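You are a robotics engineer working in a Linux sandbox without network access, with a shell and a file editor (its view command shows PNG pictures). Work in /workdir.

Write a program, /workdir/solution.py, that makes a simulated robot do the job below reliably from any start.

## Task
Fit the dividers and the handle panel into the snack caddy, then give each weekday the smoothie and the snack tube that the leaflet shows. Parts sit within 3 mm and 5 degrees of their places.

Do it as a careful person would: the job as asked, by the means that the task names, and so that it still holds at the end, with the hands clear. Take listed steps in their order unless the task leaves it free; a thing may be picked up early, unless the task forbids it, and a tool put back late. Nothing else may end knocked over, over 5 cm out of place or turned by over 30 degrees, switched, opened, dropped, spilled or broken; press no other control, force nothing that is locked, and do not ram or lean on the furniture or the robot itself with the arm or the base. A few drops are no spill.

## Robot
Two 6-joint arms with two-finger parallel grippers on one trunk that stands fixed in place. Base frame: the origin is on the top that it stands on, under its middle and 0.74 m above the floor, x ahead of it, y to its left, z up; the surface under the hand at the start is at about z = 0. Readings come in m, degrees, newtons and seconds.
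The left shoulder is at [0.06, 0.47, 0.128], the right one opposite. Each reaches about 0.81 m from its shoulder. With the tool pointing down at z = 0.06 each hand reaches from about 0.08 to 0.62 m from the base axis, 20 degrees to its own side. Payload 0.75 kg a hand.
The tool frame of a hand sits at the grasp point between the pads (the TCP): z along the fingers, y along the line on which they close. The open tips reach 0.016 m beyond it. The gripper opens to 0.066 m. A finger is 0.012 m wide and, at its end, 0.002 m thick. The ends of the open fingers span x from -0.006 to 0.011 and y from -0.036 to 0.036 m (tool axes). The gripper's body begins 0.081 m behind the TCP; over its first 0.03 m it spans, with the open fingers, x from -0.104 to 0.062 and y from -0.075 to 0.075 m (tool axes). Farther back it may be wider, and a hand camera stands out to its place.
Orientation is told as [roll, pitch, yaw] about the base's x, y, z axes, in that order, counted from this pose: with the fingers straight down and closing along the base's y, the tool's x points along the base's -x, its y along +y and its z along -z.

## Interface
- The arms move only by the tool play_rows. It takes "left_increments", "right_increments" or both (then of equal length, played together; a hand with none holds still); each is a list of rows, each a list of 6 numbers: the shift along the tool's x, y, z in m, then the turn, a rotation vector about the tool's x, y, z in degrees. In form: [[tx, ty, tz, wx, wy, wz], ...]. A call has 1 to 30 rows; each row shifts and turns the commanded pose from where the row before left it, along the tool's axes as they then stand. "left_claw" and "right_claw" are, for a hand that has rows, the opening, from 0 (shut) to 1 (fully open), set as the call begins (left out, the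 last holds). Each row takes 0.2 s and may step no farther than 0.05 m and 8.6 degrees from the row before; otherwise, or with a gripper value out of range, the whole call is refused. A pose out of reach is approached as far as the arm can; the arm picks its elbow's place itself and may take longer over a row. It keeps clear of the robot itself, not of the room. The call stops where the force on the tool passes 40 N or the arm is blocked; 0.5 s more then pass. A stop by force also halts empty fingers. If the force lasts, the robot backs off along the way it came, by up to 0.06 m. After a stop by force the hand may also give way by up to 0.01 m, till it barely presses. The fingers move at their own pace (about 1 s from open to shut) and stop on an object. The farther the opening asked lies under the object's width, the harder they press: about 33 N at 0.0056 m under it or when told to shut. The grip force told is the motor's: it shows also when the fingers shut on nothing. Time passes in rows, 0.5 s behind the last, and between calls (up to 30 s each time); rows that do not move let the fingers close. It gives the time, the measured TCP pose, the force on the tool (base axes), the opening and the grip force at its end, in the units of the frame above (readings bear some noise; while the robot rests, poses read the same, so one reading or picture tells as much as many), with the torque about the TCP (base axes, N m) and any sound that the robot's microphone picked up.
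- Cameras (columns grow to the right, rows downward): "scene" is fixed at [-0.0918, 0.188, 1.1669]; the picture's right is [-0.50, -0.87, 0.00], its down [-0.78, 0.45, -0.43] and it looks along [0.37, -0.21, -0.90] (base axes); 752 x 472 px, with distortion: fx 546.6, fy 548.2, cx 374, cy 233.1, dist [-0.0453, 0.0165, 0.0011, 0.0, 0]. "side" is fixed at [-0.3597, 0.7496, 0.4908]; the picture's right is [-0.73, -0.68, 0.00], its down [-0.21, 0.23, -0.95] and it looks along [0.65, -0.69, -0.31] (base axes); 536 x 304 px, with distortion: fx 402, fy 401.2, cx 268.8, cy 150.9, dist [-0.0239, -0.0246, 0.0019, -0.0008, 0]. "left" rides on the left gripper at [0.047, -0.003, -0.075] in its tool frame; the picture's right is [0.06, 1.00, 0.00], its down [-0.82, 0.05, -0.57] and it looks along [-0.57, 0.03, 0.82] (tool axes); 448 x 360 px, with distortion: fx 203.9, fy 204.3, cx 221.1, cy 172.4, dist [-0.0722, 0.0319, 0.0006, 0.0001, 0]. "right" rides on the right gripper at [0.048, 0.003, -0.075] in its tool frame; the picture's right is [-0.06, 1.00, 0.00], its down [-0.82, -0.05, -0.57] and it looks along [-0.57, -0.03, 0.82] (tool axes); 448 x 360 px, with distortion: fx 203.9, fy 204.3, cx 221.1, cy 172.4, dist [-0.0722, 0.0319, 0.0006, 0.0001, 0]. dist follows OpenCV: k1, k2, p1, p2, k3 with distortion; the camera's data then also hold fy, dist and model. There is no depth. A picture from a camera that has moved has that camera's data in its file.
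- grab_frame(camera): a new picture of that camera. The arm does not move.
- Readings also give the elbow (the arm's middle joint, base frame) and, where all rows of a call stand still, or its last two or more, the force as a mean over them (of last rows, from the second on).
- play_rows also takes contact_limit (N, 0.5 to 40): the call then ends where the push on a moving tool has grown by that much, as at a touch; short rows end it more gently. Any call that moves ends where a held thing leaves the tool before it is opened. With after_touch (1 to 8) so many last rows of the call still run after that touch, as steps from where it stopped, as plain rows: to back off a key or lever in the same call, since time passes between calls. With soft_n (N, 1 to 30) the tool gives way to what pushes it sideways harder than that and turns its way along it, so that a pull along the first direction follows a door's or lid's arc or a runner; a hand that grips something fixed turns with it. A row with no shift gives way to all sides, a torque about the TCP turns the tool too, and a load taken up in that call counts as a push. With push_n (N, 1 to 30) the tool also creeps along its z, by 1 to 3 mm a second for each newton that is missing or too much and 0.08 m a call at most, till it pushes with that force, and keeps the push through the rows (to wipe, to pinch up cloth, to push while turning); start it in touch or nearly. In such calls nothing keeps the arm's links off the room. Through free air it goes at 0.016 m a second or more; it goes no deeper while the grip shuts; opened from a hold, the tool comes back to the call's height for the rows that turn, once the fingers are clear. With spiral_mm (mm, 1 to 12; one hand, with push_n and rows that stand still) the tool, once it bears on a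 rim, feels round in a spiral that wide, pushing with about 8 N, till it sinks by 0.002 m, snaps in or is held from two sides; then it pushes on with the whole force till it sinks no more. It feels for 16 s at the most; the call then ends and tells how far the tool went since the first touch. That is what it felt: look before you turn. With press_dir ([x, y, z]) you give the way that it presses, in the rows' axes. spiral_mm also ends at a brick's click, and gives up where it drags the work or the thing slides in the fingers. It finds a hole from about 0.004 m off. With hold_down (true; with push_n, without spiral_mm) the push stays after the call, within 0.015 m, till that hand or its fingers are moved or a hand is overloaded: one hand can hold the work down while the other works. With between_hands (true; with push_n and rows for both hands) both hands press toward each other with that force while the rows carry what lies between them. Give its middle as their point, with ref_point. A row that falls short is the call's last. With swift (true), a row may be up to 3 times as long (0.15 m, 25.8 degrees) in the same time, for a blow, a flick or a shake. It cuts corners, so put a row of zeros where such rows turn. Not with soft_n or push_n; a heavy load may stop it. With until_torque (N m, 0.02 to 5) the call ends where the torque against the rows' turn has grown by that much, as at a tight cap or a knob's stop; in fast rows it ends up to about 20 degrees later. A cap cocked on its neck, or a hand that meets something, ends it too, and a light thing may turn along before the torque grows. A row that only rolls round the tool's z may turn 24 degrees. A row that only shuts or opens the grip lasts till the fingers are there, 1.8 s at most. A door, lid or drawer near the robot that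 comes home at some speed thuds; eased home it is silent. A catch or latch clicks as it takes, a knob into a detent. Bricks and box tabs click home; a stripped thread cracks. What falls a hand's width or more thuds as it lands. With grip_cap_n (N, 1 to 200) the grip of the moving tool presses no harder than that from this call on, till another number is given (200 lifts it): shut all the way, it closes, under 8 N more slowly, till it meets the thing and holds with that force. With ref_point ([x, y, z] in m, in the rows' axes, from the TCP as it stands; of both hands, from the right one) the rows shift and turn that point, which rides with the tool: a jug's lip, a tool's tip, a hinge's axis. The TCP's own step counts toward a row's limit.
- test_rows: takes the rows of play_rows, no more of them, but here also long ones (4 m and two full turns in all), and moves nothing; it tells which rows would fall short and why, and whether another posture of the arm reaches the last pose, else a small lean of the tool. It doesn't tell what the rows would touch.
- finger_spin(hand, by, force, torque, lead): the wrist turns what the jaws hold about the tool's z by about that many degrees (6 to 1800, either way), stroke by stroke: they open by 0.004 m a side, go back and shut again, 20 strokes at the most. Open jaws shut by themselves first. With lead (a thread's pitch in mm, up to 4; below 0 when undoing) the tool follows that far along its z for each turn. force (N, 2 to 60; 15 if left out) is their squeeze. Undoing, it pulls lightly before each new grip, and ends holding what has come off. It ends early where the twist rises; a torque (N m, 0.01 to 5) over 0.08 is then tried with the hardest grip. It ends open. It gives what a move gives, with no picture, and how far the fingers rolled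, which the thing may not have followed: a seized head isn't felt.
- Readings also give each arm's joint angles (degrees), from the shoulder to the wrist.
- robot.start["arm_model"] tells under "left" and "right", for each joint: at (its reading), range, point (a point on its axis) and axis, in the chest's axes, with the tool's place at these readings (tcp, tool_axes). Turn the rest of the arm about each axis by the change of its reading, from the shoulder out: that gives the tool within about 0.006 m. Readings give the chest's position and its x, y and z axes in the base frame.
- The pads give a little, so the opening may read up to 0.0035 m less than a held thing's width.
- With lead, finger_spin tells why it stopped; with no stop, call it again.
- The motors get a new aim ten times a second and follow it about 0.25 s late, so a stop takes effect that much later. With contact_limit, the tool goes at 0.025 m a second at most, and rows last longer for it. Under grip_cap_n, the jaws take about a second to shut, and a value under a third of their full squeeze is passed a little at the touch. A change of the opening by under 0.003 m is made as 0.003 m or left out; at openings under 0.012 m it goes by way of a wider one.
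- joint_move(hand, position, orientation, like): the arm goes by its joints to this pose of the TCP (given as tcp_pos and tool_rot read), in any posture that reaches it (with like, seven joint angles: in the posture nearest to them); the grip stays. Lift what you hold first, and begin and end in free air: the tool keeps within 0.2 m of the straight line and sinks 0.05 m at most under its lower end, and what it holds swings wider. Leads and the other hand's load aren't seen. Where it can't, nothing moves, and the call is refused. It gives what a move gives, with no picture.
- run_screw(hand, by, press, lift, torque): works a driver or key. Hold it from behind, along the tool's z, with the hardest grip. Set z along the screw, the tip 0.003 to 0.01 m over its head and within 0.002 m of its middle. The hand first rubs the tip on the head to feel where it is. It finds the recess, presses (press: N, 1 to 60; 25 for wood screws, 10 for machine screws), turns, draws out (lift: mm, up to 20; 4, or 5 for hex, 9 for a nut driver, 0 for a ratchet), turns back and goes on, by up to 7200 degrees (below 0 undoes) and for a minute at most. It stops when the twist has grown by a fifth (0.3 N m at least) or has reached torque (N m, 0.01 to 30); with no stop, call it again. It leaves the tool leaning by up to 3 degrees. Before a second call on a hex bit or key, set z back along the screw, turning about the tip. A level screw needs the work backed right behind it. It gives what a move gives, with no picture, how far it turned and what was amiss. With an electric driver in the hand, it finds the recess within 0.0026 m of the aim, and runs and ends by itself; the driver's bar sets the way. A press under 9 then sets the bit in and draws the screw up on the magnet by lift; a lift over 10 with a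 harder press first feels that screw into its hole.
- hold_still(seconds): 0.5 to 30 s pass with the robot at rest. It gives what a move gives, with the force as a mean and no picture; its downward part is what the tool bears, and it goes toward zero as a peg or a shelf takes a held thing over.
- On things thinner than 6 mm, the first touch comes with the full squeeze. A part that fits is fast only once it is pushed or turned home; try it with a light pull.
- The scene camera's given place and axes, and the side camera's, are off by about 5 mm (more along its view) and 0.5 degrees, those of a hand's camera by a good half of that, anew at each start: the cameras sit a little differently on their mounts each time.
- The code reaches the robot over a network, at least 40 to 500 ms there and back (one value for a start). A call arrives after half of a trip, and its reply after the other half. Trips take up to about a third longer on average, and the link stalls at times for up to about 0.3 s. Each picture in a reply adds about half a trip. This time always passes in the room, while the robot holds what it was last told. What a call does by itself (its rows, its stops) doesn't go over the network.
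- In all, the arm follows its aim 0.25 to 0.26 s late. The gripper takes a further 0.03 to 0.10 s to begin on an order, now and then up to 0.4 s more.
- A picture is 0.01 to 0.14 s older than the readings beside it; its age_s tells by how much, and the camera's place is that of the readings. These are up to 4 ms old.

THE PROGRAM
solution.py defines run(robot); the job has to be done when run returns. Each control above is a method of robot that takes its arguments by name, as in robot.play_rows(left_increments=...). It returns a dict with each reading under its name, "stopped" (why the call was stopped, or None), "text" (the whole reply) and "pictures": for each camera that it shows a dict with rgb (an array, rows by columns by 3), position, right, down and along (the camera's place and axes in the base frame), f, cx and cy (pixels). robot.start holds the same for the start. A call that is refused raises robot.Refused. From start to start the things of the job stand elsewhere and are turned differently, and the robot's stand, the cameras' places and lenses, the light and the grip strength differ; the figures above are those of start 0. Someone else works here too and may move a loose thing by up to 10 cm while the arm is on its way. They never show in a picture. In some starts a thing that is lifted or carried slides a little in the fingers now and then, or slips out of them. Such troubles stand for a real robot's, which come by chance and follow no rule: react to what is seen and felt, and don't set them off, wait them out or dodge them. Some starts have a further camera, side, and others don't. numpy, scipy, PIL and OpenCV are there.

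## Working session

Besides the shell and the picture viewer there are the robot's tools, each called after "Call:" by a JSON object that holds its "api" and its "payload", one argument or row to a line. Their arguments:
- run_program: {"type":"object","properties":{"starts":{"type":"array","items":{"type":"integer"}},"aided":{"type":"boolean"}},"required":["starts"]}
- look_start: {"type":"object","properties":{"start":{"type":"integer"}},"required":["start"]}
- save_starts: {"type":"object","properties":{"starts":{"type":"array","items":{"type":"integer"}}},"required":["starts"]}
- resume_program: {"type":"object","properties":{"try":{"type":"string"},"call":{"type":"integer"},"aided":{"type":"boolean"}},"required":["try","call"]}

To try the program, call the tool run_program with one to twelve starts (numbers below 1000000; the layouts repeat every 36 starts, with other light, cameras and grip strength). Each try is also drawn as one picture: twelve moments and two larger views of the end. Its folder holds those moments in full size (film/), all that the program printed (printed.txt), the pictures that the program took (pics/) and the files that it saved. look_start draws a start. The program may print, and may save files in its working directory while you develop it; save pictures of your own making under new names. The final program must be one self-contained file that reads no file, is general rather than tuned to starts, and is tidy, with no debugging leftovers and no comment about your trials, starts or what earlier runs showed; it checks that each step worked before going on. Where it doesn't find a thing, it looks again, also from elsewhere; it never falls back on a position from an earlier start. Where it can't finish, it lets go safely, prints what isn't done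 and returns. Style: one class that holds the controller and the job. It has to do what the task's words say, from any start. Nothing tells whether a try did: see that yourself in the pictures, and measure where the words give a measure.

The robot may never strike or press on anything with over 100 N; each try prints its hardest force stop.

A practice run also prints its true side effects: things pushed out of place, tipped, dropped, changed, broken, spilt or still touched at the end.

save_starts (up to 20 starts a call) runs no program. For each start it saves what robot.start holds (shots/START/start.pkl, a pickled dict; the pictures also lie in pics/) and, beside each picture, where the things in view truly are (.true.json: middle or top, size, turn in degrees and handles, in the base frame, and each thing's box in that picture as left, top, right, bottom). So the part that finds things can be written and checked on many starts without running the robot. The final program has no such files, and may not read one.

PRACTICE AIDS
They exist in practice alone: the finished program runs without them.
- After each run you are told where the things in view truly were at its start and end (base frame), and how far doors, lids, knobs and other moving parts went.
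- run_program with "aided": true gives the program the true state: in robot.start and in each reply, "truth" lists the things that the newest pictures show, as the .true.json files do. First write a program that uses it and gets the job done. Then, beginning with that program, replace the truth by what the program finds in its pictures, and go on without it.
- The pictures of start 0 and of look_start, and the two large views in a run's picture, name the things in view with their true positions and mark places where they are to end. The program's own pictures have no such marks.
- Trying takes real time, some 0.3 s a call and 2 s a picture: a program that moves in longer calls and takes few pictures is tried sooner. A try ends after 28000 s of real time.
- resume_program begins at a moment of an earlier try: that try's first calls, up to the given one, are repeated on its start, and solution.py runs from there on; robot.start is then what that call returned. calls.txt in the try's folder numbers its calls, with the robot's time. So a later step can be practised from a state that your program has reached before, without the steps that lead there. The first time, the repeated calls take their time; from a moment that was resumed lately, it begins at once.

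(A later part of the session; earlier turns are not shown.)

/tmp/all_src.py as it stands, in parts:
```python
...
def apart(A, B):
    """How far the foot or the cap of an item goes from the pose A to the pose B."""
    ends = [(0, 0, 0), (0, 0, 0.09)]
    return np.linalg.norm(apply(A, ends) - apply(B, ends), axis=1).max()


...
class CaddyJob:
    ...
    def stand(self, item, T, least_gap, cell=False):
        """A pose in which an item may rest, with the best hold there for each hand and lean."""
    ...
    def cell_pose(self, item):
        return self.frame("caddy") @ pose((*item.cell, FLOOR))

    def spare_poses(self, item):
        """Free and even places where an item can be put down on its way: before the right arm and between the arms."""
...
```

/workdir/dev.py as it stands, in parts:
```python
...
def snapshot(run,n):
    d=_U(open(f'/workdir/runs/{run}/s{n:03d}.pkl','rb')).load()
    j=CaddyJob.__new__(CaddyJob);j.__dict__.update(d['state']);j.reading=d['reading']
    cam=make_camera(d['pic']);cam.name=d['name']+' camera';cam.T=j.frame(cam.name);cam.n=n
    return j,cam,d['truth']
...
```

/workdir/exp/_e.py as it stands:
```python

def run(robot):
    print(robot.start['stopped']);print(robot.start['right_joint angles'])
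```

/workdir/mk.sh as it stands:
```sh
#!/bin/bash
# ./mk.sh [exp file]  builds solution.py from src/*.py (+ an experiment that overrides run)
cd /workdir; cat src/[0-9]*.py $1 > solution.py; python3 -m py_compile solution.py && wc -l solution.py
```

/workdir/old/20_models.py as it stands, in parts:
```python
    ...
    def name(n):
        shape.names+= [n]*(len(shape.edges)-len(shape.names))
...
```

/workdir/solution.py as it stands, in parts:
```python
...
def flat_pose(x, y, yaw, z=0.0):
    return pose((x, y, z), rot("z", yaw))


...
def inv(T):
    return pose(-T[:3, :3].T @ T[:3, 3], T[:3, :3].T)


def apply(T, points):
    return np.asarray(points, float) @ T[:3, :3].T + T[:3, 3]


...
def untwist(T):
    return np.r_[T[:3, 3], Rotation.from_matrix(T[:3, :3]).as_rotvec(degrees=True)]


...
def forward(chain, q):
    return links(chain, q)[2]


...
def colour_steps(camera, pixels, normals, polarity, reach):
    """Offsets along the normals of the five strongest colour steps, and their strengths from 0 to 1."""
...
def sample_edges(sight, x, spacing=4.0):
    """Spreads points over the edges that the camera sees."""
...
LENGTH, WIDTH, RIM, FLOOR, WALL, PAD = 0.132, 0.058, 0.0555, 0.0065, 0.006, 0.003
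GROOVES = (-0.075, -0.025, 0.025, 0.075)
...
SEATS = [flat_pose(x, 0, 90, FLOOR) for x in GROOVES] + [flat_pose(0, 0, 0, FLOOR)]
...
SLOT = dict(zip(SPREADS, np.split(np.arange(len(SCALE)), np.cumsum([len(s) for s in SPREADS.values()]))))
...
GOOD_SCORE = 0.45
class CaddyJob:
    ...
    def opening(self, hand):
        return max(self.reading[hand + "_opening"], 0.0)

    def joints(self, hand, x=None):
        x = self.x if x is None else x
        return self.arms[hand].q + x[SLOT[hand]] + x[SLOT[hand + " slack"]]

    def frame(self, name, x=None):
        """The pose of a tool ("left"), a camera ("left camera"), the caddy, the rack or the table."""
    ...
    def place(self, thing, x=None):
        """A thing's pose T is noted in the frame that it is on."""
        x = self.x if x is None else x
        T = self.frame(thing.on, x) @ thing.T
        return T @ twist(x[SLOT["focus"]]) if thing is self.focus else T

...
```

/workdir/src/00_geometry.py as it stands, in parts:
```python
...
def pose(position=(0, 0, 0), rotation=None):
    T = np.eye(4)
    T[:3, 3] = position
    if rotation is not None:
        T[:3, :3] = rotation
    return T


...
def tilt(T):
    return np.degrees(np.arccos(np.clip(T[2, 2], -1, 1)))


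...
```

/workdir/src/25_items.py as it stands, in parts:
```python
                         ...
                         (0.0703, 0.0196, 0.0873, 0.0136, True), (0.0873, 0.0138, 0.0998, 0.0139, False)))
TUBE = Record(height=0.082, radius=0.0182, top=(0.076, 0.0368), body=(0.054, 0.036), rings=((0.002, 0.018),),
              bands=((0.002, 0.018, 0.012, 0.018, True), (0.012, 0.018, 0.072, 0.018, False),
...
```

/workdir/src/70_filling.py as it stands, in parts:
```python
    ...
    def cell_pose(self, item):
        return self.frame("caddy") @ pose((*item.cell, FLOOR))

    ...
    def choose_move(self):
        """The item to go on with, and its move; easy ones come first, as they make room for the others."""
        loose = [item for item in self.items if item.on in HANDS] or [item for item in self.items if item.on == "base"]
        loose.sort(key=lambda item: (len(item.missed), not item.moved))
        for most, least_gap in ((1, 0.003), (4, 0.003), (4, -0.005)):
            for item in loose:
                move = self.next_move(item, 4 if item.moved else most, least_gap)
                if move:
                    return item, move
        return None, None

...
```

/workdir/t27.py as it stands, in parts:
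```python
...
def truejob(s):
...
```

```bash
            except (RuntimeError, self.robot.Refused):
                if attempt == tries - 1:
                    raise

    def run(self):
        try:
            for step, tries in ((self.get_ready, 2), (self.read_leaflet, 2), (self.find_front, 3), (self.assemble, 5),
                                (self.return_caddy, 3), (self.fill, 12)):
                self.persist(step, tries)
        except (RuntimeError, self.robot.Refused) as trouble:
            print("Not done:", trouble)
        for hand in HANDS:
            self.park(hand)


def run(robot):
    CaddyJob(robot).run()
E
python3 - <<'E'
def sub(f,a,b,n=1):
    s=open(f).read(); assert a in s,(f,a); open(f,'w').write(s.replace(a,b) if n==0 else s.replace(a,b,n))
sub('/workdir/src/00_geometry.py','from functools import lru_cache\n','from functools import lru_cache\nfrom itertools import chain as chained\n')
sub('/workdir/src/50_robot.py','HANDS = ("left", "right")\n','HANDS, OTHER = ("left", "right"), {"left": "right", "right": "left"}\n')
sub('/workdir/src/50_robot.py','GOOD_SCORE, EMPTY = 0.45, 0.0012\n','GOOD_SCORE, EMPTY, GENTLE = 0.45, 0.0012, 14\n')
sub('/workdir/src/20_models.py','GROOVES = ','DEPTH = RIM - FLOOR\nGROOVES = ')
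sub('/workdir/src/20_models.py','def gripper_gap','''def wall_grips():
    """Tool poses, in the caddy's axes, that pinch one of its walls; the better ones first."""
    middle = WIDTH - (WALL + PAD) / 2
    spots = [(x, side * middle, 0) for x in (0, -0.05, 0.05, -0.1, 0.1) for side in (-1, 1)]
    spots += [(side * (LENGTH - WIDTH + middle), y, 90) for y in (-0.026, 0.026) for side in (-1, 1)]
    return [tool_pose((x, y, RIM - 0.008), yaw + flip, lean) for lean in (0, 15, 30, 45) for x, y, yaw in spots
            for flip in (0, 180)]


def plate_grips(size):
    """Tool poses, in a plate's axes, that pinch it by its faces."""
    spot, leans = ((0, 0, size.height - 0.008), (0, 10, 20, 30)) if size is PANEL else ((-0.012, 0, size.height - 0.02), (10, 20, 30))
    return [tool_pose(spot, 0, lean) @ pose((0, 0, -0.6 * TIP)) for lean in leans]


def gripper_gap''')
E
sed -i 's/T=T,cell=cell))/T=T,cell=cell,missed=[],moved=False))/; s/it,mv=next.*/it,mv=j.choose_move()/' t27.py; sed -i "s/^        it.on,it.T=/        it.moved=True;it.on,it.T=/" t27.py
(python3 t27.py 1 6 7 10 16 17 > /tmp/a.txt 2>&1 & python3 t27.py 18 22 26 29 0 8 > /tmp/b.txt 2>&1; wait); cat /tmp/a.txt /tmp/b.txt | sort -n
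```

```text
0 13s blu-10:22/11 man-10:14/10 str-10:16/10 man0:22/11 apr-20:22/15 pis20:22/3 cas-30:20/4 alm20:22/9 str-90:19/22>ly(0.42,-0.24) str-52:22/22>up(0.27,-0.33) str0:22/11 rai-52:22/18>up(0.27,-0.33) rai20:22/9
1 15s blu20:22/15 man10:22/9 str10:22/10 man0:22/13 pis10:18/5 cas10:20/5 rai20:22/1 alm0:22/5 str90:22/22>ly(0.35,-0.32) str52:10/22>up(0.33,-0.32) str10:22/9 apr-20:22/-5
6 15s blu-10:21/11 man10:22/9 str20:22/10 man0:22/11 pis10:22/5 cas-10:22/11 rai-10:22/10 alm-20:12/8 str-90:12/22>ly(0.37,-0.28) str-52:22/22>up(0.27,-0.31) str0:22/11 apr0:22/-3
7 4s man0:22/10 str0:14/10 str0:22/11 man0:22/11 apr20:22/13 pis30:22/4 cas-30:22/4 rai20:11/9 alm20:22/9 STUCK ['blu']
8 11s man0:22/10 str20:22/3 man20:22/13 apr20:22/13 pis20:14/3 cas-30:19/4 rai0:22/13 alm10:22/4 blu0:22/22>up(0.14,-0.08) bluL10:22/9 str-52:22/22>up(0.27,-0.33) str0:22/11
10 25s man0:22/10 str0:22/10 apr20:19/13 pis20:22/3 cas-30:13/4 rai-20:22/13 alm0:22/18 blu-115:22/22>ly(0.32,-0.24) blu-52:22/22>up(0.27,-0.31) blu-10:22/10 str-90:14/22>ly(0.32,-0.24) str-52:22/22>up(0.27,-0.31) str0:22/11 man115:12/22>ly(0.38,-0.23) man-52:22/22>up(0.27,-0.31) man10:22/13
16 8s blu20:22/15 man10:22/9 str10:12/9 str0:22/11 man0:22/11 pis0:11/6 cas0:22/6 rai0:22/6 alm0:22/5 apr-10:22/-5
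17 9s blu20:10/15 man10:22/9 str10:22/9 str0:22/11 man0:22/11 pis0:22/6 cas0:22/6 rai0:22/6 alm-10:22/7 apr0:22/-3
18 29s blu20:22/15 man10:22/9 str20:22/10 man0:22/11 pis10:22/5 cas0:22/6 rai-10:13/10 alm0:22/6 str-90:22/10>ly(0.07,-0.05) str-52:22/22>up(0.27,-0.35) str0:22/11 apr-52:22/18>up(0.27,-0.33) apr0:22/-3
22 36s blu-10:22/11 man-10:21/10 str-10:22/10 pis-10:17/11 cas-10:22/11 alm0:22/17 str-90:22/22>ly(0.32,-0.24) str-52:20/22>up(0.27,-0.33) str10:22/22 man-52:10/22>up(0.27,-0.33) man0:22/15 rai-52:3/18>up(0.27,-0.33) rai10:22/4 apr-52:13/18>up(0.27,-0.33) apr-10:22/1
26 19s blu-10:13/11 man-10:22/10 str20:22/10 str20:22/11 pis10:14/5 cas-10:22/11 alm0:22/17 man-52:22/22>up(0.27,-0.30) man0:22/11 rai-20:22/13>up(0.12,-0.08) raiL20:10/9 apr0:22/-3
29 15s blu20:22/15 man10:22/9 str20:22/10 man0:22/11 pis10:22/5 cas0:22/6 rai-10:13/10 alm0:22/6 str-90:9/10>ly(0.07,-0.04) str-52:22/22>up(0.27,-0.33) str0:22/11 apr-10:22/-5
```

```bash
cd /workdir; cat > t28.py <<'E'
from t27 import *
for s in (1,17):
    j=truejob(s)
    for p,seat in zip(j.parts,SEATS): p.on,p.T='caddy',seat
    for i in j.items:
        if i.name[:3]!='apr': i.on,i.T='caddy',pose((*i.cell,FLOOR))
    it=next(i for i in j.items if i.name[:3]=='apr')
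    f=lambda st:{k[0][0]+str(k[1]):round(h.gap*1e3) for k,h in st.holds.items()}
    print(s,'cell',f(j.stand(it,j.cell_pose(it),0.003,True)),'here',f(j.stand(it,it.T,0.003)))
    for T in j.spare_poses(it):
        if tilt(T)<45: print('  ',T[:2,3],' '.join(sorted(f(j.stand(it,T,0.003)))))
j=truejob(7);it=j.items[0];print(it.name,it.T[:3,3],{k:h.gap for k,h in j.stand(it,it.T,-0.02).holds.items()})
E
python3 t28.py
```

```text
1 cell {} here {'r0': 22, 'r-30': 22, 'r10': 22, 'r42': 22, 'r-20': 22, 'r-52': 18, 'r20': 22, 'r52': 22, 'r-10': 22, 'r-42': 22, 'r30': 22}
   [ 0.33 -0.32] r-10 r-20 r-30 r-42 r-52 r0 r10 r20 r30 r42 r52
   [ 0.33 -0.38] r-10 r-20 r-30 r-42 r-52 r0 r10 r20 r30 r42 r52
   [ 0.33 -0.26] r-10 r-20 r-30 r-42 r-52 r0 r10 r20 r30 r42 r52
   [ 0.39 -0.32] r-10 r-20 r-30 r-42 r-52 r0 r10 r20 r30 r42 r52
   [ 0.27 -0.33] r-10 r-20 r-30 r-42 r-52 r0 r10 r20 r30 r42 r52
   [ 0.13 -0.06] l-10 l-20 l-30 l0 l10 l20 l30 l42 r-10 r-20 r-30 r-42 r-52 r0 r10 r20 r30 r42 r52
   [0.09 0.04] l-10 l-20 l-30 l-52 l0 l10 l20 l30 l52 r-10 r-20 r-30 r0 r10 r20 r30
   [ 0.19 -0.08] l-10 l-20 l-30 l-42 l-52 l10 l20 l30 l42 l52 r-10 r-20 r-30 r-42 r-52 r0 r10 r20 r30 r42 r52
   [ 0.07 -0.07] l-10 l-20 l-30 l0 l10 l20 l30 l42 r-10 r-20 r-30 r-42 r-52 r0 r10 r20 r30 r42 r52
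   [0.1 0.1] l-10 l-20 l-30 l-42 l-52 l0 l10 l20 l30 l42 l52 r-10 r-20 r-30 r10 r20 r30 r42
17 cell {} here {'r0': 22, 'r-30': 22, 'r10': 22, 'r42': 22, 'r-20': 22, 'r-52': 18, 'r20': 22, 'r52': 22, 'r-10': 22, 'r-42': 22, 'r30': 22}
   [ 0.33 -0.32] r-10 r-20 r-30 r-42 r-52 r0 r10 r20 r30 r42 r52
   [ 0.33 -0.38] r-10 r-20 r-30 r-42 r-52 r0 r10 r20 r30 r42 r52
   [ 0.39 -0.32] r-10 r-20 r-30 r-42 r-52 r0 r10 r20 r30 r42 r52
   [ 0.27 -0.31] r-10 r-20 r-30 r-42 r-52 r0 r10 r20 r30 r42 r52
   [ 0.27 -0.37] r-10 r-20 r-30 r-42 r-52 r0 r10 r20 r30 r42 r52
   [ 0.13 -0.09] l-10 l-20 l-30 l-42 l-52 l10 l20 l30 l42 l52 r-10 r-20 r-30 r-42 r-52 r0 r10 r20 r30 r42 r52
   [ 0.07 -0.08] l-10 l-20 l-30 l0 l10 l20 l30 r-10 r-20 r-30 r-42 r-52 r0 r10 r20 r30 r42 r52
   [ 0.19 -0.11] l-10 l-20 l-30 l-52 l20 l30 l52 r-10 r-20 r-30 r-42 r-52 r0 r10 r20 r30 r42 r52
   [0.15 0.12] l-10 l-20 l-30 l-42 l-52 l0 l10 l20 l30 l42 l52 r-10 r-20 r-30 r20 r30
   [0.05 0.08] l-10 l-20 l-30 l-42 l-52 l0 l10 l20 l30 l42 l52 r-10 r-20 r-30 r0 r10 r20 r30
blueberry smoothie [ 0.462 -0.203  0.019] {('right', 90): np.float64(-0.007117586763473769), ('right', 70): np.float64(-0.010192259425142375), ('right', -90): np.float64(-0.007117586763473769), ('right', -115): np.float64(-0.006683617834859691), ('right', 115): np.float64(-0.006683617834859677), ('right', -70): np.float64(-0.009451103210726557)}
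```

```bash
cd /workdir; sed -i 's/top=(0.076, 0.0368)/top=(0.0785, 0.0368)/' src/25_items.py; sed -i 's/(4, -0.005)/(4, -0.007)/; s/^        return self.frame("caddy") @ pose((\*item.cell, FLOOR))/        return self.frame("caddy") @ pose((*item.cell, FLOOR + 0.001))/' src/70_filling.py
(python3 t27.py 1 6 7 16 > /tmp/a.txt 2>&1 & python3 t27.py 17 18 26 29 > /tmp/b.txt 2>&1; wait); cat /tmp/a.txt /tmp/b.txt | sort -n
cat > exp/dbg.py <<'E'


import pickle, time, traceback
np.set_printoptions(precision=2,suppress=True,linewidth=200)
def _overlay(cam,sight,x,s=1.5):
    im=np.clip((cam.rgb[...,::-1]/255.)**0.75*255,0,255).astype(np.uint8)
    im=cv2.resize(im,None,fx=s,fy=s,interpolation=cv2.INTER_CUBIC)
    sample_edges(sight,x);o,st=colour_steps(cam,sight.pixels,sight.normals,sight.polarity,3)
    for p,m in zip(sight.pixels,(st*np.exp(-0.5*(o/0.9)**2)).max(1)):
        cv2.circle(im,tuple((((p+0.5)*s-0.5)*8).astype(int)),6,(0,255,0) if m>0.4 else (0,0,255),-1,cv2.LINE_AA,3)
    return im
def _mm(v): return (np.asarray(v)*1e3).round(1)
class Dbg(CaddyJob):
    n=0;truth=None;calls=0
    def log(self,*a): print('%5.0f'%self.reading['time_s'],*a,flush=True,file=open('log.txt','a'))
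    def state(self): return dict(state={k:v for k,v in self.__dict__.items() if k not in('robot','reading','truth')},reading={k:v for k,v in self.reading.items() if k not in('pictures',)})
    def snap(self,name):
        r=self.robot.grab_frame(camera=name);self.truth=r.get('truth')
        class R:
            def grab_frame(s,camera): return r
        robot,self.robot=self.robot,R()
        c=super().snap(name);self.robot=robot
        self.n+=1;c.n=self.n
        pic=dict(r['pictures'][name]);pic['rgb']=cv2.imencode('.png',pic['rgb'])[1]
        pickle.dump(dict(pic=pic,name=name,truth=self.truth,**self.state()),open('s%03d.pkl'%self.n,'wb'))
        return c
    def observe(self,camera,shape,where,cover=None,needed=GOOD_SCORE):
        before=inv(self.frame(camera.name))@where(self.x)
        global search
        real,got=search,[]
        def spy(*a,**k): got.append(real(*a,**k));return got[-1]
        search=spy
        try: fit=super().observe(camera,shape,where,cover,needed)
        finally: search=real
        after=inv(self.frame(camera.name))@where(self.x)
        d=untwist(inv(before)@after)
        self.log('    obs',camera.n,camera.name[:5],'e%d'%len(shape.edges),'%s %.2f/%d'%('' if fit else 'FAILED',got[0].score,got[0].support),_mm(d[:3]),d[3:].round(1))
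        return fit
    def follow(self,hand,way,*a,**k):
        T=forward(self.arms[hand].chain,way[-1]);e=self.joints(hand)-self.arms[hand].q
        try: super().follow(hand,way,*a,**k)
        finally:
            N=forward(self.arms[hand].chain,self.arms[hand].q+e)
            self.log('    go',hand,len(way),(T[:3,3]*1e3).round(0),'miss',_mm(N[:3,3]-T[:3,3]),untwist(inv(T)@N)[3:].round(1),'F',self.reading[hand+'_wrist_force'],'ADRIFT' if self.arms[hand].adrift else '','o%.1f'%(self.opening(hand)*1e3))
    def grip(self,hand,*a,**k):
        w=super().grip(hand,*a,**k);self.log('    grip',hand,np.round(a,4),'->',w,self.reading[hand+'_grip_force']);return w
    def find(self,name,camera):
        r=super().find(name,camera);self.log('  find',name,camera.n,r,_mm(self.x[SLOT[name]][:2]),self.x[SLOT[name]][2].round(1));return r
    def survey(self,camera):
        old=[(i.on,i.T) for i in self.items];r=super().survey(camera)
        self.log('  survey',camera.n,camera.name[:5],*['%s%s:%s'%(i.name[:3],'_' if tilt(i.T)>45 else '','%.0f'%(apart(i.T,T)*1e3) if on else 'new%s'%(i.T[:2,3]*1e3).round(0)) for i,(on,T) in zip(self.items,old) if any(i is o for o in r)],'unknown',[i.name[:3] for i in self.items if not i.on]);return r
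    def heights(self,part,seat):
        h=super().heights(part,seat);d=untwist(inv(self.frame('caddy')@seat)@self.place(part))
        self.log('  heights',_mm(h),'off',_mm(d[:2]),d[3:].round(1));return h
    def watch(self,hands):
        r=super().watch(hands);t=self.focus
        if hasattr(t,'cell'):
            P=inv(self.cell_pose(t))@self.place(t);self.log('  foot',_mm(P[:3,3]),'tilt %.1f'%tilt(P))
        return r
    def strip_contrast(self,*a):
        r=super().strip_contrast(*a);self.log('  strip',a[1],r);return r
    def read_plan(self,camera):
        r=super().read_plan(camera);self.log('  plan',r and [k[:3] for k in r]);return r
    def choose_move(self):
        item,m=super().choose_move()
        self.log('MOVE',*((item.name,m[0].hand,m[0].grip.lean,'gaps',_mm([m[0].gap,m[1].gap]),'cell' if m[2].cell else (_mm(m[2].T[:2,3]),round(tilt(m[2].T)))) if item else ('none',)));return item,m
    def drag(self,hand,grip,goal):
        self.log('DRAG',hand,_mm((goal-self.home)[:2]),(goal-self.home)[2]);super().drag(hand,grip,goal);self.log('  dragged, off',_mm((self.x[SLOT['caddy']]-goal)[:2]),(self.x[SLOT['caddy']]-goal)[2].round(1))
    def pick_plate(self,part,grip): self.log('PICK',part.name,round(180-tilt(grip)));return super().pick_plate(part,grip)
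    def seat_plate(self,part,seat): self.log('SEAT',_mm(seat[0,3]));return super().seat_plate(part,seat)
    def persist(self,step,tries):
        def logged():
            self.log('STEP',step.__name__,'cpu %.0f'%time.process_time());pickle.dump(self.state(),open('at_%s.pkl'%step.__name__,'wb'))
            try: return step()
            except Exception as e:
                self.log('TROUBLE',repr(e)[:200]);print('%.0f trouble:'%self.reading['time_s'],str(e)[:150]);raise
        return super().persist(logged,tries)
E
cat > exp/e3.py <<'E'

def run(robot):
    j=Dbg(robot);j.run();j.log('END cpu %.0f'%time.process_time())
E
cat > b.sh <<'E'
#!/bin/bash
cd /workdir; cat exp/dbg.py exp/${1:-e3}.py > exp/_e.py; ./mk.sh exp/_e.py
E
chmod +x b.sh; ./b.sh
sed -i "s/    cam=make_camera(d\['pic'\]);cam.name/    d['pic']['rgb']=cv2.imdecode(d['pic']['rgb'],1) if d['pic']['rgb'].ndim<3 else d['pic']['rgb']\n    cam=make_camera(d['pic']);cam.name/" dev.py; python3 -m pyflakes solution.py 2>/dev/null | head
```

```text
1 16s blu10:22/9 man10:22/10 str10:22/10 man0:22/14 pis10:10/5 cas10:21/5 rai20:22/4 alm0:22/6 str90:22/22>ly(0.35,-0.32) str52:10/22>up(0.33,-0.32) str10:22/9 apr-10:22/15>up(0.19,-0.08) aprL10:22/2
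6 16s blu10:22/9 man10:22/10 str10:22/10 man0:22/10 pis10:22/5 cas-10:22/11 rai-10:22/12 alm-20:14/9 str-90:12/22>ly(0.37,-0.28) str-52:22/22>up(0.27,-0.31) str0:22/11 apr-20:22/20>up(0.15,-0.11) aprL10:21/2
7 10s man0:22/10 str0:14/10 str0:22/10 man0:22/10 apr20:22/13 pis10:22/3 cas10:22/3 rai20:10/9 alm-20:22/9 blu115:-7/22>ly(0.33,-0.28) blu-52:22/22>up(0.27,-0.33) blu-10:22/10
16 8s blu10:22/9 man10:22/10 str10:12/10 str0:22/10 man0:22/10 pis0:11/7 cas0:22/7 rai0:22/7 alm0:22/6 apr-20:22/17>up(0.18,-0.08) aprL10:17/2
17 9s blu10:12/9 man10:22/10 str10:22/10 str0:22/10 man0:22/10 pis0:22/7 cas0:22/7 rai0:22/7 alm0:22/7 apr-20:22/13>up(0.13,-0.09) aprL10:22/2
18 17s blu10:22/9 man10:22/10 str10:22/10 man0:22/10 pis10:22/5 cas0:22/7 rai-10:14/12 alm0:22/7 str-90:22/10>ly(0.07,-0.05) str-52:22/22>up(0.27,-0.35) str0:22/10 apr-42:12/22>up(0.15,-0.13) aprL20:22/2
26 12s blu-10:13/11 man-10:22/10 str10:22/10 str20:22/12 pis10:14/5 cas-10:22/11 rai30:22/2 alm0:22/11 man-52:22/22>up(0.27,-0.30) man0:22/11 apr0:22/17>up(0.12,-0.08) aprL10:14/2
29 16s blu10:22/9 man10:22/10 str10:22/10 man0:22/10 pis10:22/5 cas0:22/7 rai-10:14/12 alm0:22/7 str-90:9/10>ly(0.07,-0.04) str-52:22/22>up(0.27,-0.33) str0:22/11 apr-20:22/16>up(0.14,-0.08) aprL10:16/2
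1837 solution.py
```

Call:
{"api": "run_program", "payload": {
  "starts": [2],
  "aided": true
}}

```text
start 2: the program ran to its end; ended at 579 s after 350 calls; force stops 0; side effects: none; picture: runs/014_start2/film.png
truly, at the start (base frame, m): snack caddy middle [0.309, -0.027, 0.028], turned -18.0 degrees; divider middle [0.293, 0.342, 0.034], turned 0.0 degrees; divider middle [0.293, 0.282, 0.034], turned 0.0 degrees; divider middle [0.293, 0.222, 0.034], turned 0.0 degrees; divider middle [0.293, 0.162, 0.034], turned 0.0 degrees; handle panel middle [0.408, 0.252, 0.072], turned -90.0 degrees; strawberry smoothie middle [0.378, -0.314, 0.059], turned -179.0 degrees; mango smoothie middle [0.333, -0.249, 0.059], turned -96.0 degrees; blueberry smoothie middle [0.408, -0.249, 0.059], turned -87.0 degrees; strawberry smoothie middle [0.382, -0.467, 0.059], turned -111.0 degrees; mango smoothie middle [0.408, -0.381, 0.059], turned -69.0 degrees; raisin tube middle [0.058, -0.259, 0.041], turned 28.0 degrees; pistachio tube middle [0.345, -0.392, 0.05], turned 70.0 degrees; apricot tube middle [0.255, -0.345, 0.05], turned 168.0 degrees; cashew tube middle [0.319, -0.321, 0.05], turned -57.0 degrees; almond tube middle [0.258, -0.249, 0.05], turned -108.0 degrees
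truly, at the end (base frame, m): snack caddy middle [0.307, -0.026, 0.028], turned -18.0 degrees; divider middle [0.236, -0.003, 0.031], turned -108.0 degrees; divider middle [0.283, -0.018, 0.031], turned -108.0 degrees; divider middle [0.33, -0.034, 0.031], turned -108.0 degrees; divider middle [0.378, -0.049, 0.031], turned -108.0 degrees; handle panel middle [0.307, -0.026, 0.069], turned 162.0 degrees; strawberry smoothie middle [0.221, 0.029, 0.056], turned -137.0 degrees; mango smoothie middle [0.409, -0.032, 0.056], turned -70.0 degrees; blueberry smoothie middle [0.315, -0.002, 0.056], turned -45.0 degrees; strawberry smoothie middle [0.363, -0.016, 0.056], turned -69.0 degrees; mango smoothie middle [0.267, 0.015, 0.056], turned 4.0 degrees; raisin tube middle [0.202, -0.023, 0.047], turned 145.0 degrees; pistachio tube middle [0.254, -0.034, 0.047], turned 97.0 degrees; apricot tube middle [0.301, -0.049, 0.047], turned 75.0 degrees; cashew tube middle [0.348, -0.066, 0.047], turned 15.0 degrees; almond tube middle [0.398, -0.082, 0.047], turned 145.0 degrees
```

View /workdir/runs/014_start2/film.png

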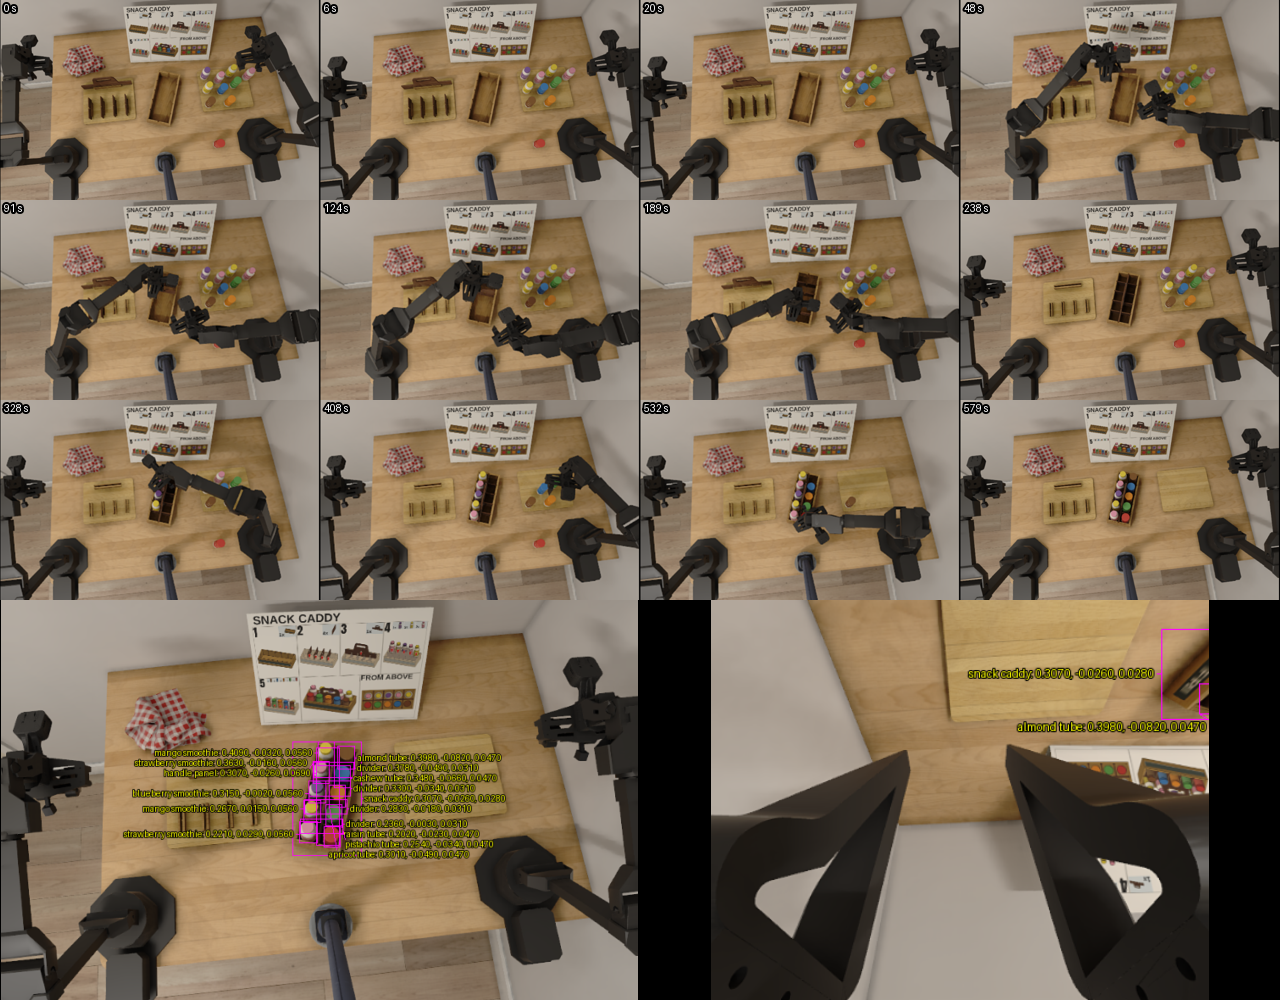

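```bash
cd /workdir; cat runs/014_start2/printed.txt; grep -v -E '^ *[0-9]+     ' runs/014_start2/log.txt | cut -c1-170 | head -120; grep -c FAILED runs/014_start2/log.txt; grep -c ADRIFT runs/014_start2/log.txt
```

```text
    0 STEP get_ready cpu 0
    0   find table 1 True [351.8 -53.9] -0.1
    6   find table 2 True [352. -54.] -0.0
    6   find leaflet 3 True [518.8 -88.1] -93.7
    6   find rack 4 True [295.3 246.7] -0.0
    6   find caddy 5 True [311.4 -32.4] -18.4
    6   find board 6 True [ 335.1 -353.5] -0.0
    6 STEP read_leaflet cpu 4
   14   plan ['blu', 'man', 'str', 'str', 'man', 'apr', 'pis', 'cas', 'rai', 'alm']
   16   plan ['blu', 'man', 'str', 'str', 'man', 'apr', 'pis', 'cas', 'rai', 'alm']
   16 STEP find_front cpu 5
   20   survey 12 scene blu:new[ 408. -254.] man:new[ 408. -386.] str:new[ 381. -472.] str:new[ 377. -319.] man:new[ 332. -254.] apr:new[ 254. -349.] pis:new[ 344. -397.]
   25   strip -1.0 0.9382713
   25 STEP assemble cpu 6
   28 PICK divider 30
   41 SEAT 75.0
   57   heights [40.  40.4] off [1.2 0.1] [-0.2 -0.2  0.1]
   60   heights [-2.4  0.1] off [ 1.7 -0.5] [-0.2 -1.4  0. ]
   65 PICK divider 20
   79 SEAT 25.0
   96   heights [40.6 39.3] off [0.4 0.8] [-0.1  0.7 -0.1]
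   99   heights [-1.3 -2.2] off [-1.1  1.3] [0.  0.5 0.1]
  103 PICK divider 10
  117 SEAT -25.0
  134   heights [37.7 36.6] off [-0.2  0.6] [-0.4  0.6  0.3]
  137   heights [-0.9 -0.6] off [-0.6  0.5] [-0.1 -0.2 -0.1]
  146 PICK divider 10
  160 SEAT -75.0
  176   heights [38.9 38.9] off [ 0.  -0.2] [-0.4 -0.   0.1]
  180   heights [0.7 0. ] off [0.7 0.8] [-0.1  0.4  0.3]
  189 PICK handle panel 30
  207 SEAT 0.0
  222   heights [37.4 36.7] off [-0.8  0.3] [ 0.4  0.1 -0.2]
  225   heights [-1.5 -0.8] off [ 1.4 -0.2] [ 0.4 -0.2 -0.4]
  228 STEP return_caddy cpu 13
  228 STEP fill cpu 13
  238   survey 59 scene blu:4 man:5 str:4 str:4 man:4 apr:4 pis:4 cas:4 rai:4 alm:5 unknown []
  238 MOVE blueberry smoothie right 0 gaps [22.   5.4] cell
  242   survey 60 right blu:1 man:1 str:1 unknown []
  256   foot [-0.9  2.6 62.8] tilt 0.3
  258   foot [-0.3  0.8 58.7] tilt 0.1
  262   foot [-0.1 -1.5 35.1] tilt 0.5
  268 MOVE mango smoothie right 0 gaps [22.   8.6] cell
  273   survey 65 right man:3 str:2 man:3 pis:2 unknown []
  288   foot [-4.3 -2.9 61.9] tilt 1.1
  289   foot [ 0.6 -1.2 56.3] tilt 0.1
  294   foot [ 1.7 -0.6 34.3] tilt 0.3
  301 MOVE strawberry smoothie right 10 gaps [22.   5.1] cell
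  307   survey 70 right str:2 str:5 pis:4 unknown []
  323   foot [-3.6 -0.2 60.5] tilt 0.6
  324   foot [-1.   0.4 56. ] tilt 0.1
  326   foot [ 0.7 -0.3 34.4] tilt 0.1
  332 MOVE strawberry smoothie right 0 gaps [22.  10.1] cell
  337   survey 75 right str:3 man:2 pis:5 cas:3 unknown []
  354   foot [-3.  -1.6 58.9] tilt 0.7
  357   foot [ 0.7 -0.7 57.8] tilt 0.0
  360   foot [ 0.4 -1.5 34.7] tilt 0.3
  366 MOVE mango smoothie right 10 gaps [22.  10.1] cell
  371   survey 80 right man:1 cas:3 unknown []
  386   foot [-1.9 -0.9 61.2] tilt 0.8
  389   foot [ 1.5 -1.2 56.8] tilt 0.4
  394   foot [ 1.6  1.1 40.5] tilt 0.4
  401 MOVE apricot tube right 20 gaps [18.8 13.4] cell
  408   survey 85 right apr:3 rai:2 alm:3 unknown []
  424   foot [-1.4 -6.2 66.9] tilt 1.9
  427   foot [-0.2 -0.1 55.8] tilt 0.2
  429   foot [ 1.6  2.4 35.7] tilt 3.3
  435 MOVE pistachio tube right 10 gaps [18.5  3.1] cell
  440   survey 90 right pis:2 cas:2 unknown []
  455   foot [-4.3 -0.1 64.5] tilt 0.2
  457   foot [ 0.3 -0.5 55.6] tilt 0.2
  459   foot [ 0.7  0.8 36.1] tilt 0.5
  466 MOVE cashew tube right 10 gaps [22.   3.1] cell
  470   survey 95 right cas:1 alm:1 unknown []
  486   foot [-1.5 -0.4 62.5] tilt 0.2
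  488   foot [-0.1  0.2 58.1] tilt 0.2
  490   foot [ 0.6 -0.5 37.2] tilt 0.2
  496 MOVE raisin tube right -20 gaps [22.   8.7] cell
  502   survey 100 right rai:4 alm:4 unknown []
  526   foot [-2.5  3.5 62.7] tilt 0.1
  528   foot [ 0.4  1.  56.5] tilt 0.8
  530   foot [ 2.   1.7 35.7] tilt 2.1
  537 MOVE almond tube right -20 gaps [22.   8.7] cell
  547   survey 105 right alm:3 unknown []
  563   foot [ 1.5 -1.3 64.3] tilt 0.8
  564   foot [-2.9  1.9 56. ] tilt 2.3
  567   foot [ 1.3  1.2 35.4] tilt 0.3
  579 END cpu 30
0
0
```

```bash
cd /workdir; cat > exp/e3.py <<'E'

def verdict(tr):
    cad=[t for t in tr if 'caddy' in t['name']][0];C=inv(flat_pose(*cad['centre'][:2],cad['yaw']));bad=[];worst=0
    want={n:[] for n in KINDS}
    for x,a,b in zip((-.1,-.05,0,.05,.1),('strawberry','mango','blueberry','strawberry','mango'),('raisin','pistachio','apricot','cashew','almond')):
        want[a+' smoothie'].append((x,.026,.0565));want[b+' tube'].append((x,-.026,.0475))
    want['divider']=[(x,0,.031) for x in GROOVES];want['handle panel']=[(0,0,.069)];n=0
    for t in tr:
        if t['name'] in want:
            n+=1;p=apply(C,t['centre']);d=min((p-w for w in want[t['name']]),key=np.linalg.norm)
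            if np.linalg.norm(d)>(0.003 if t['name'] in('divider','handle panel') else 0.008) or t['tilt']>5: bad.append('%s %s tilt %d'%(t['name'],_mm(d),t['tilt']))
            else: worst=max(worst,np.linalg.norm(d))
    return ('OK' if not bad and n==15 else 'BAD %d '%n+'; '.join(bad))+' worst %.1f'%(worst*1e3)
def run(robot):
    j=Dbg(robot)
    try: j.run()
    except Exception: j.log(traceback.format_exc());print(traceback.format_exc()[-600:])
    j.snap('scene');v=verdict(j.truth) if j.truth else ''
    j.log('END cpu %.0f'%time.process_time(),v);print(v)
E
./b.sh
```

```text
1853 solution.py
```

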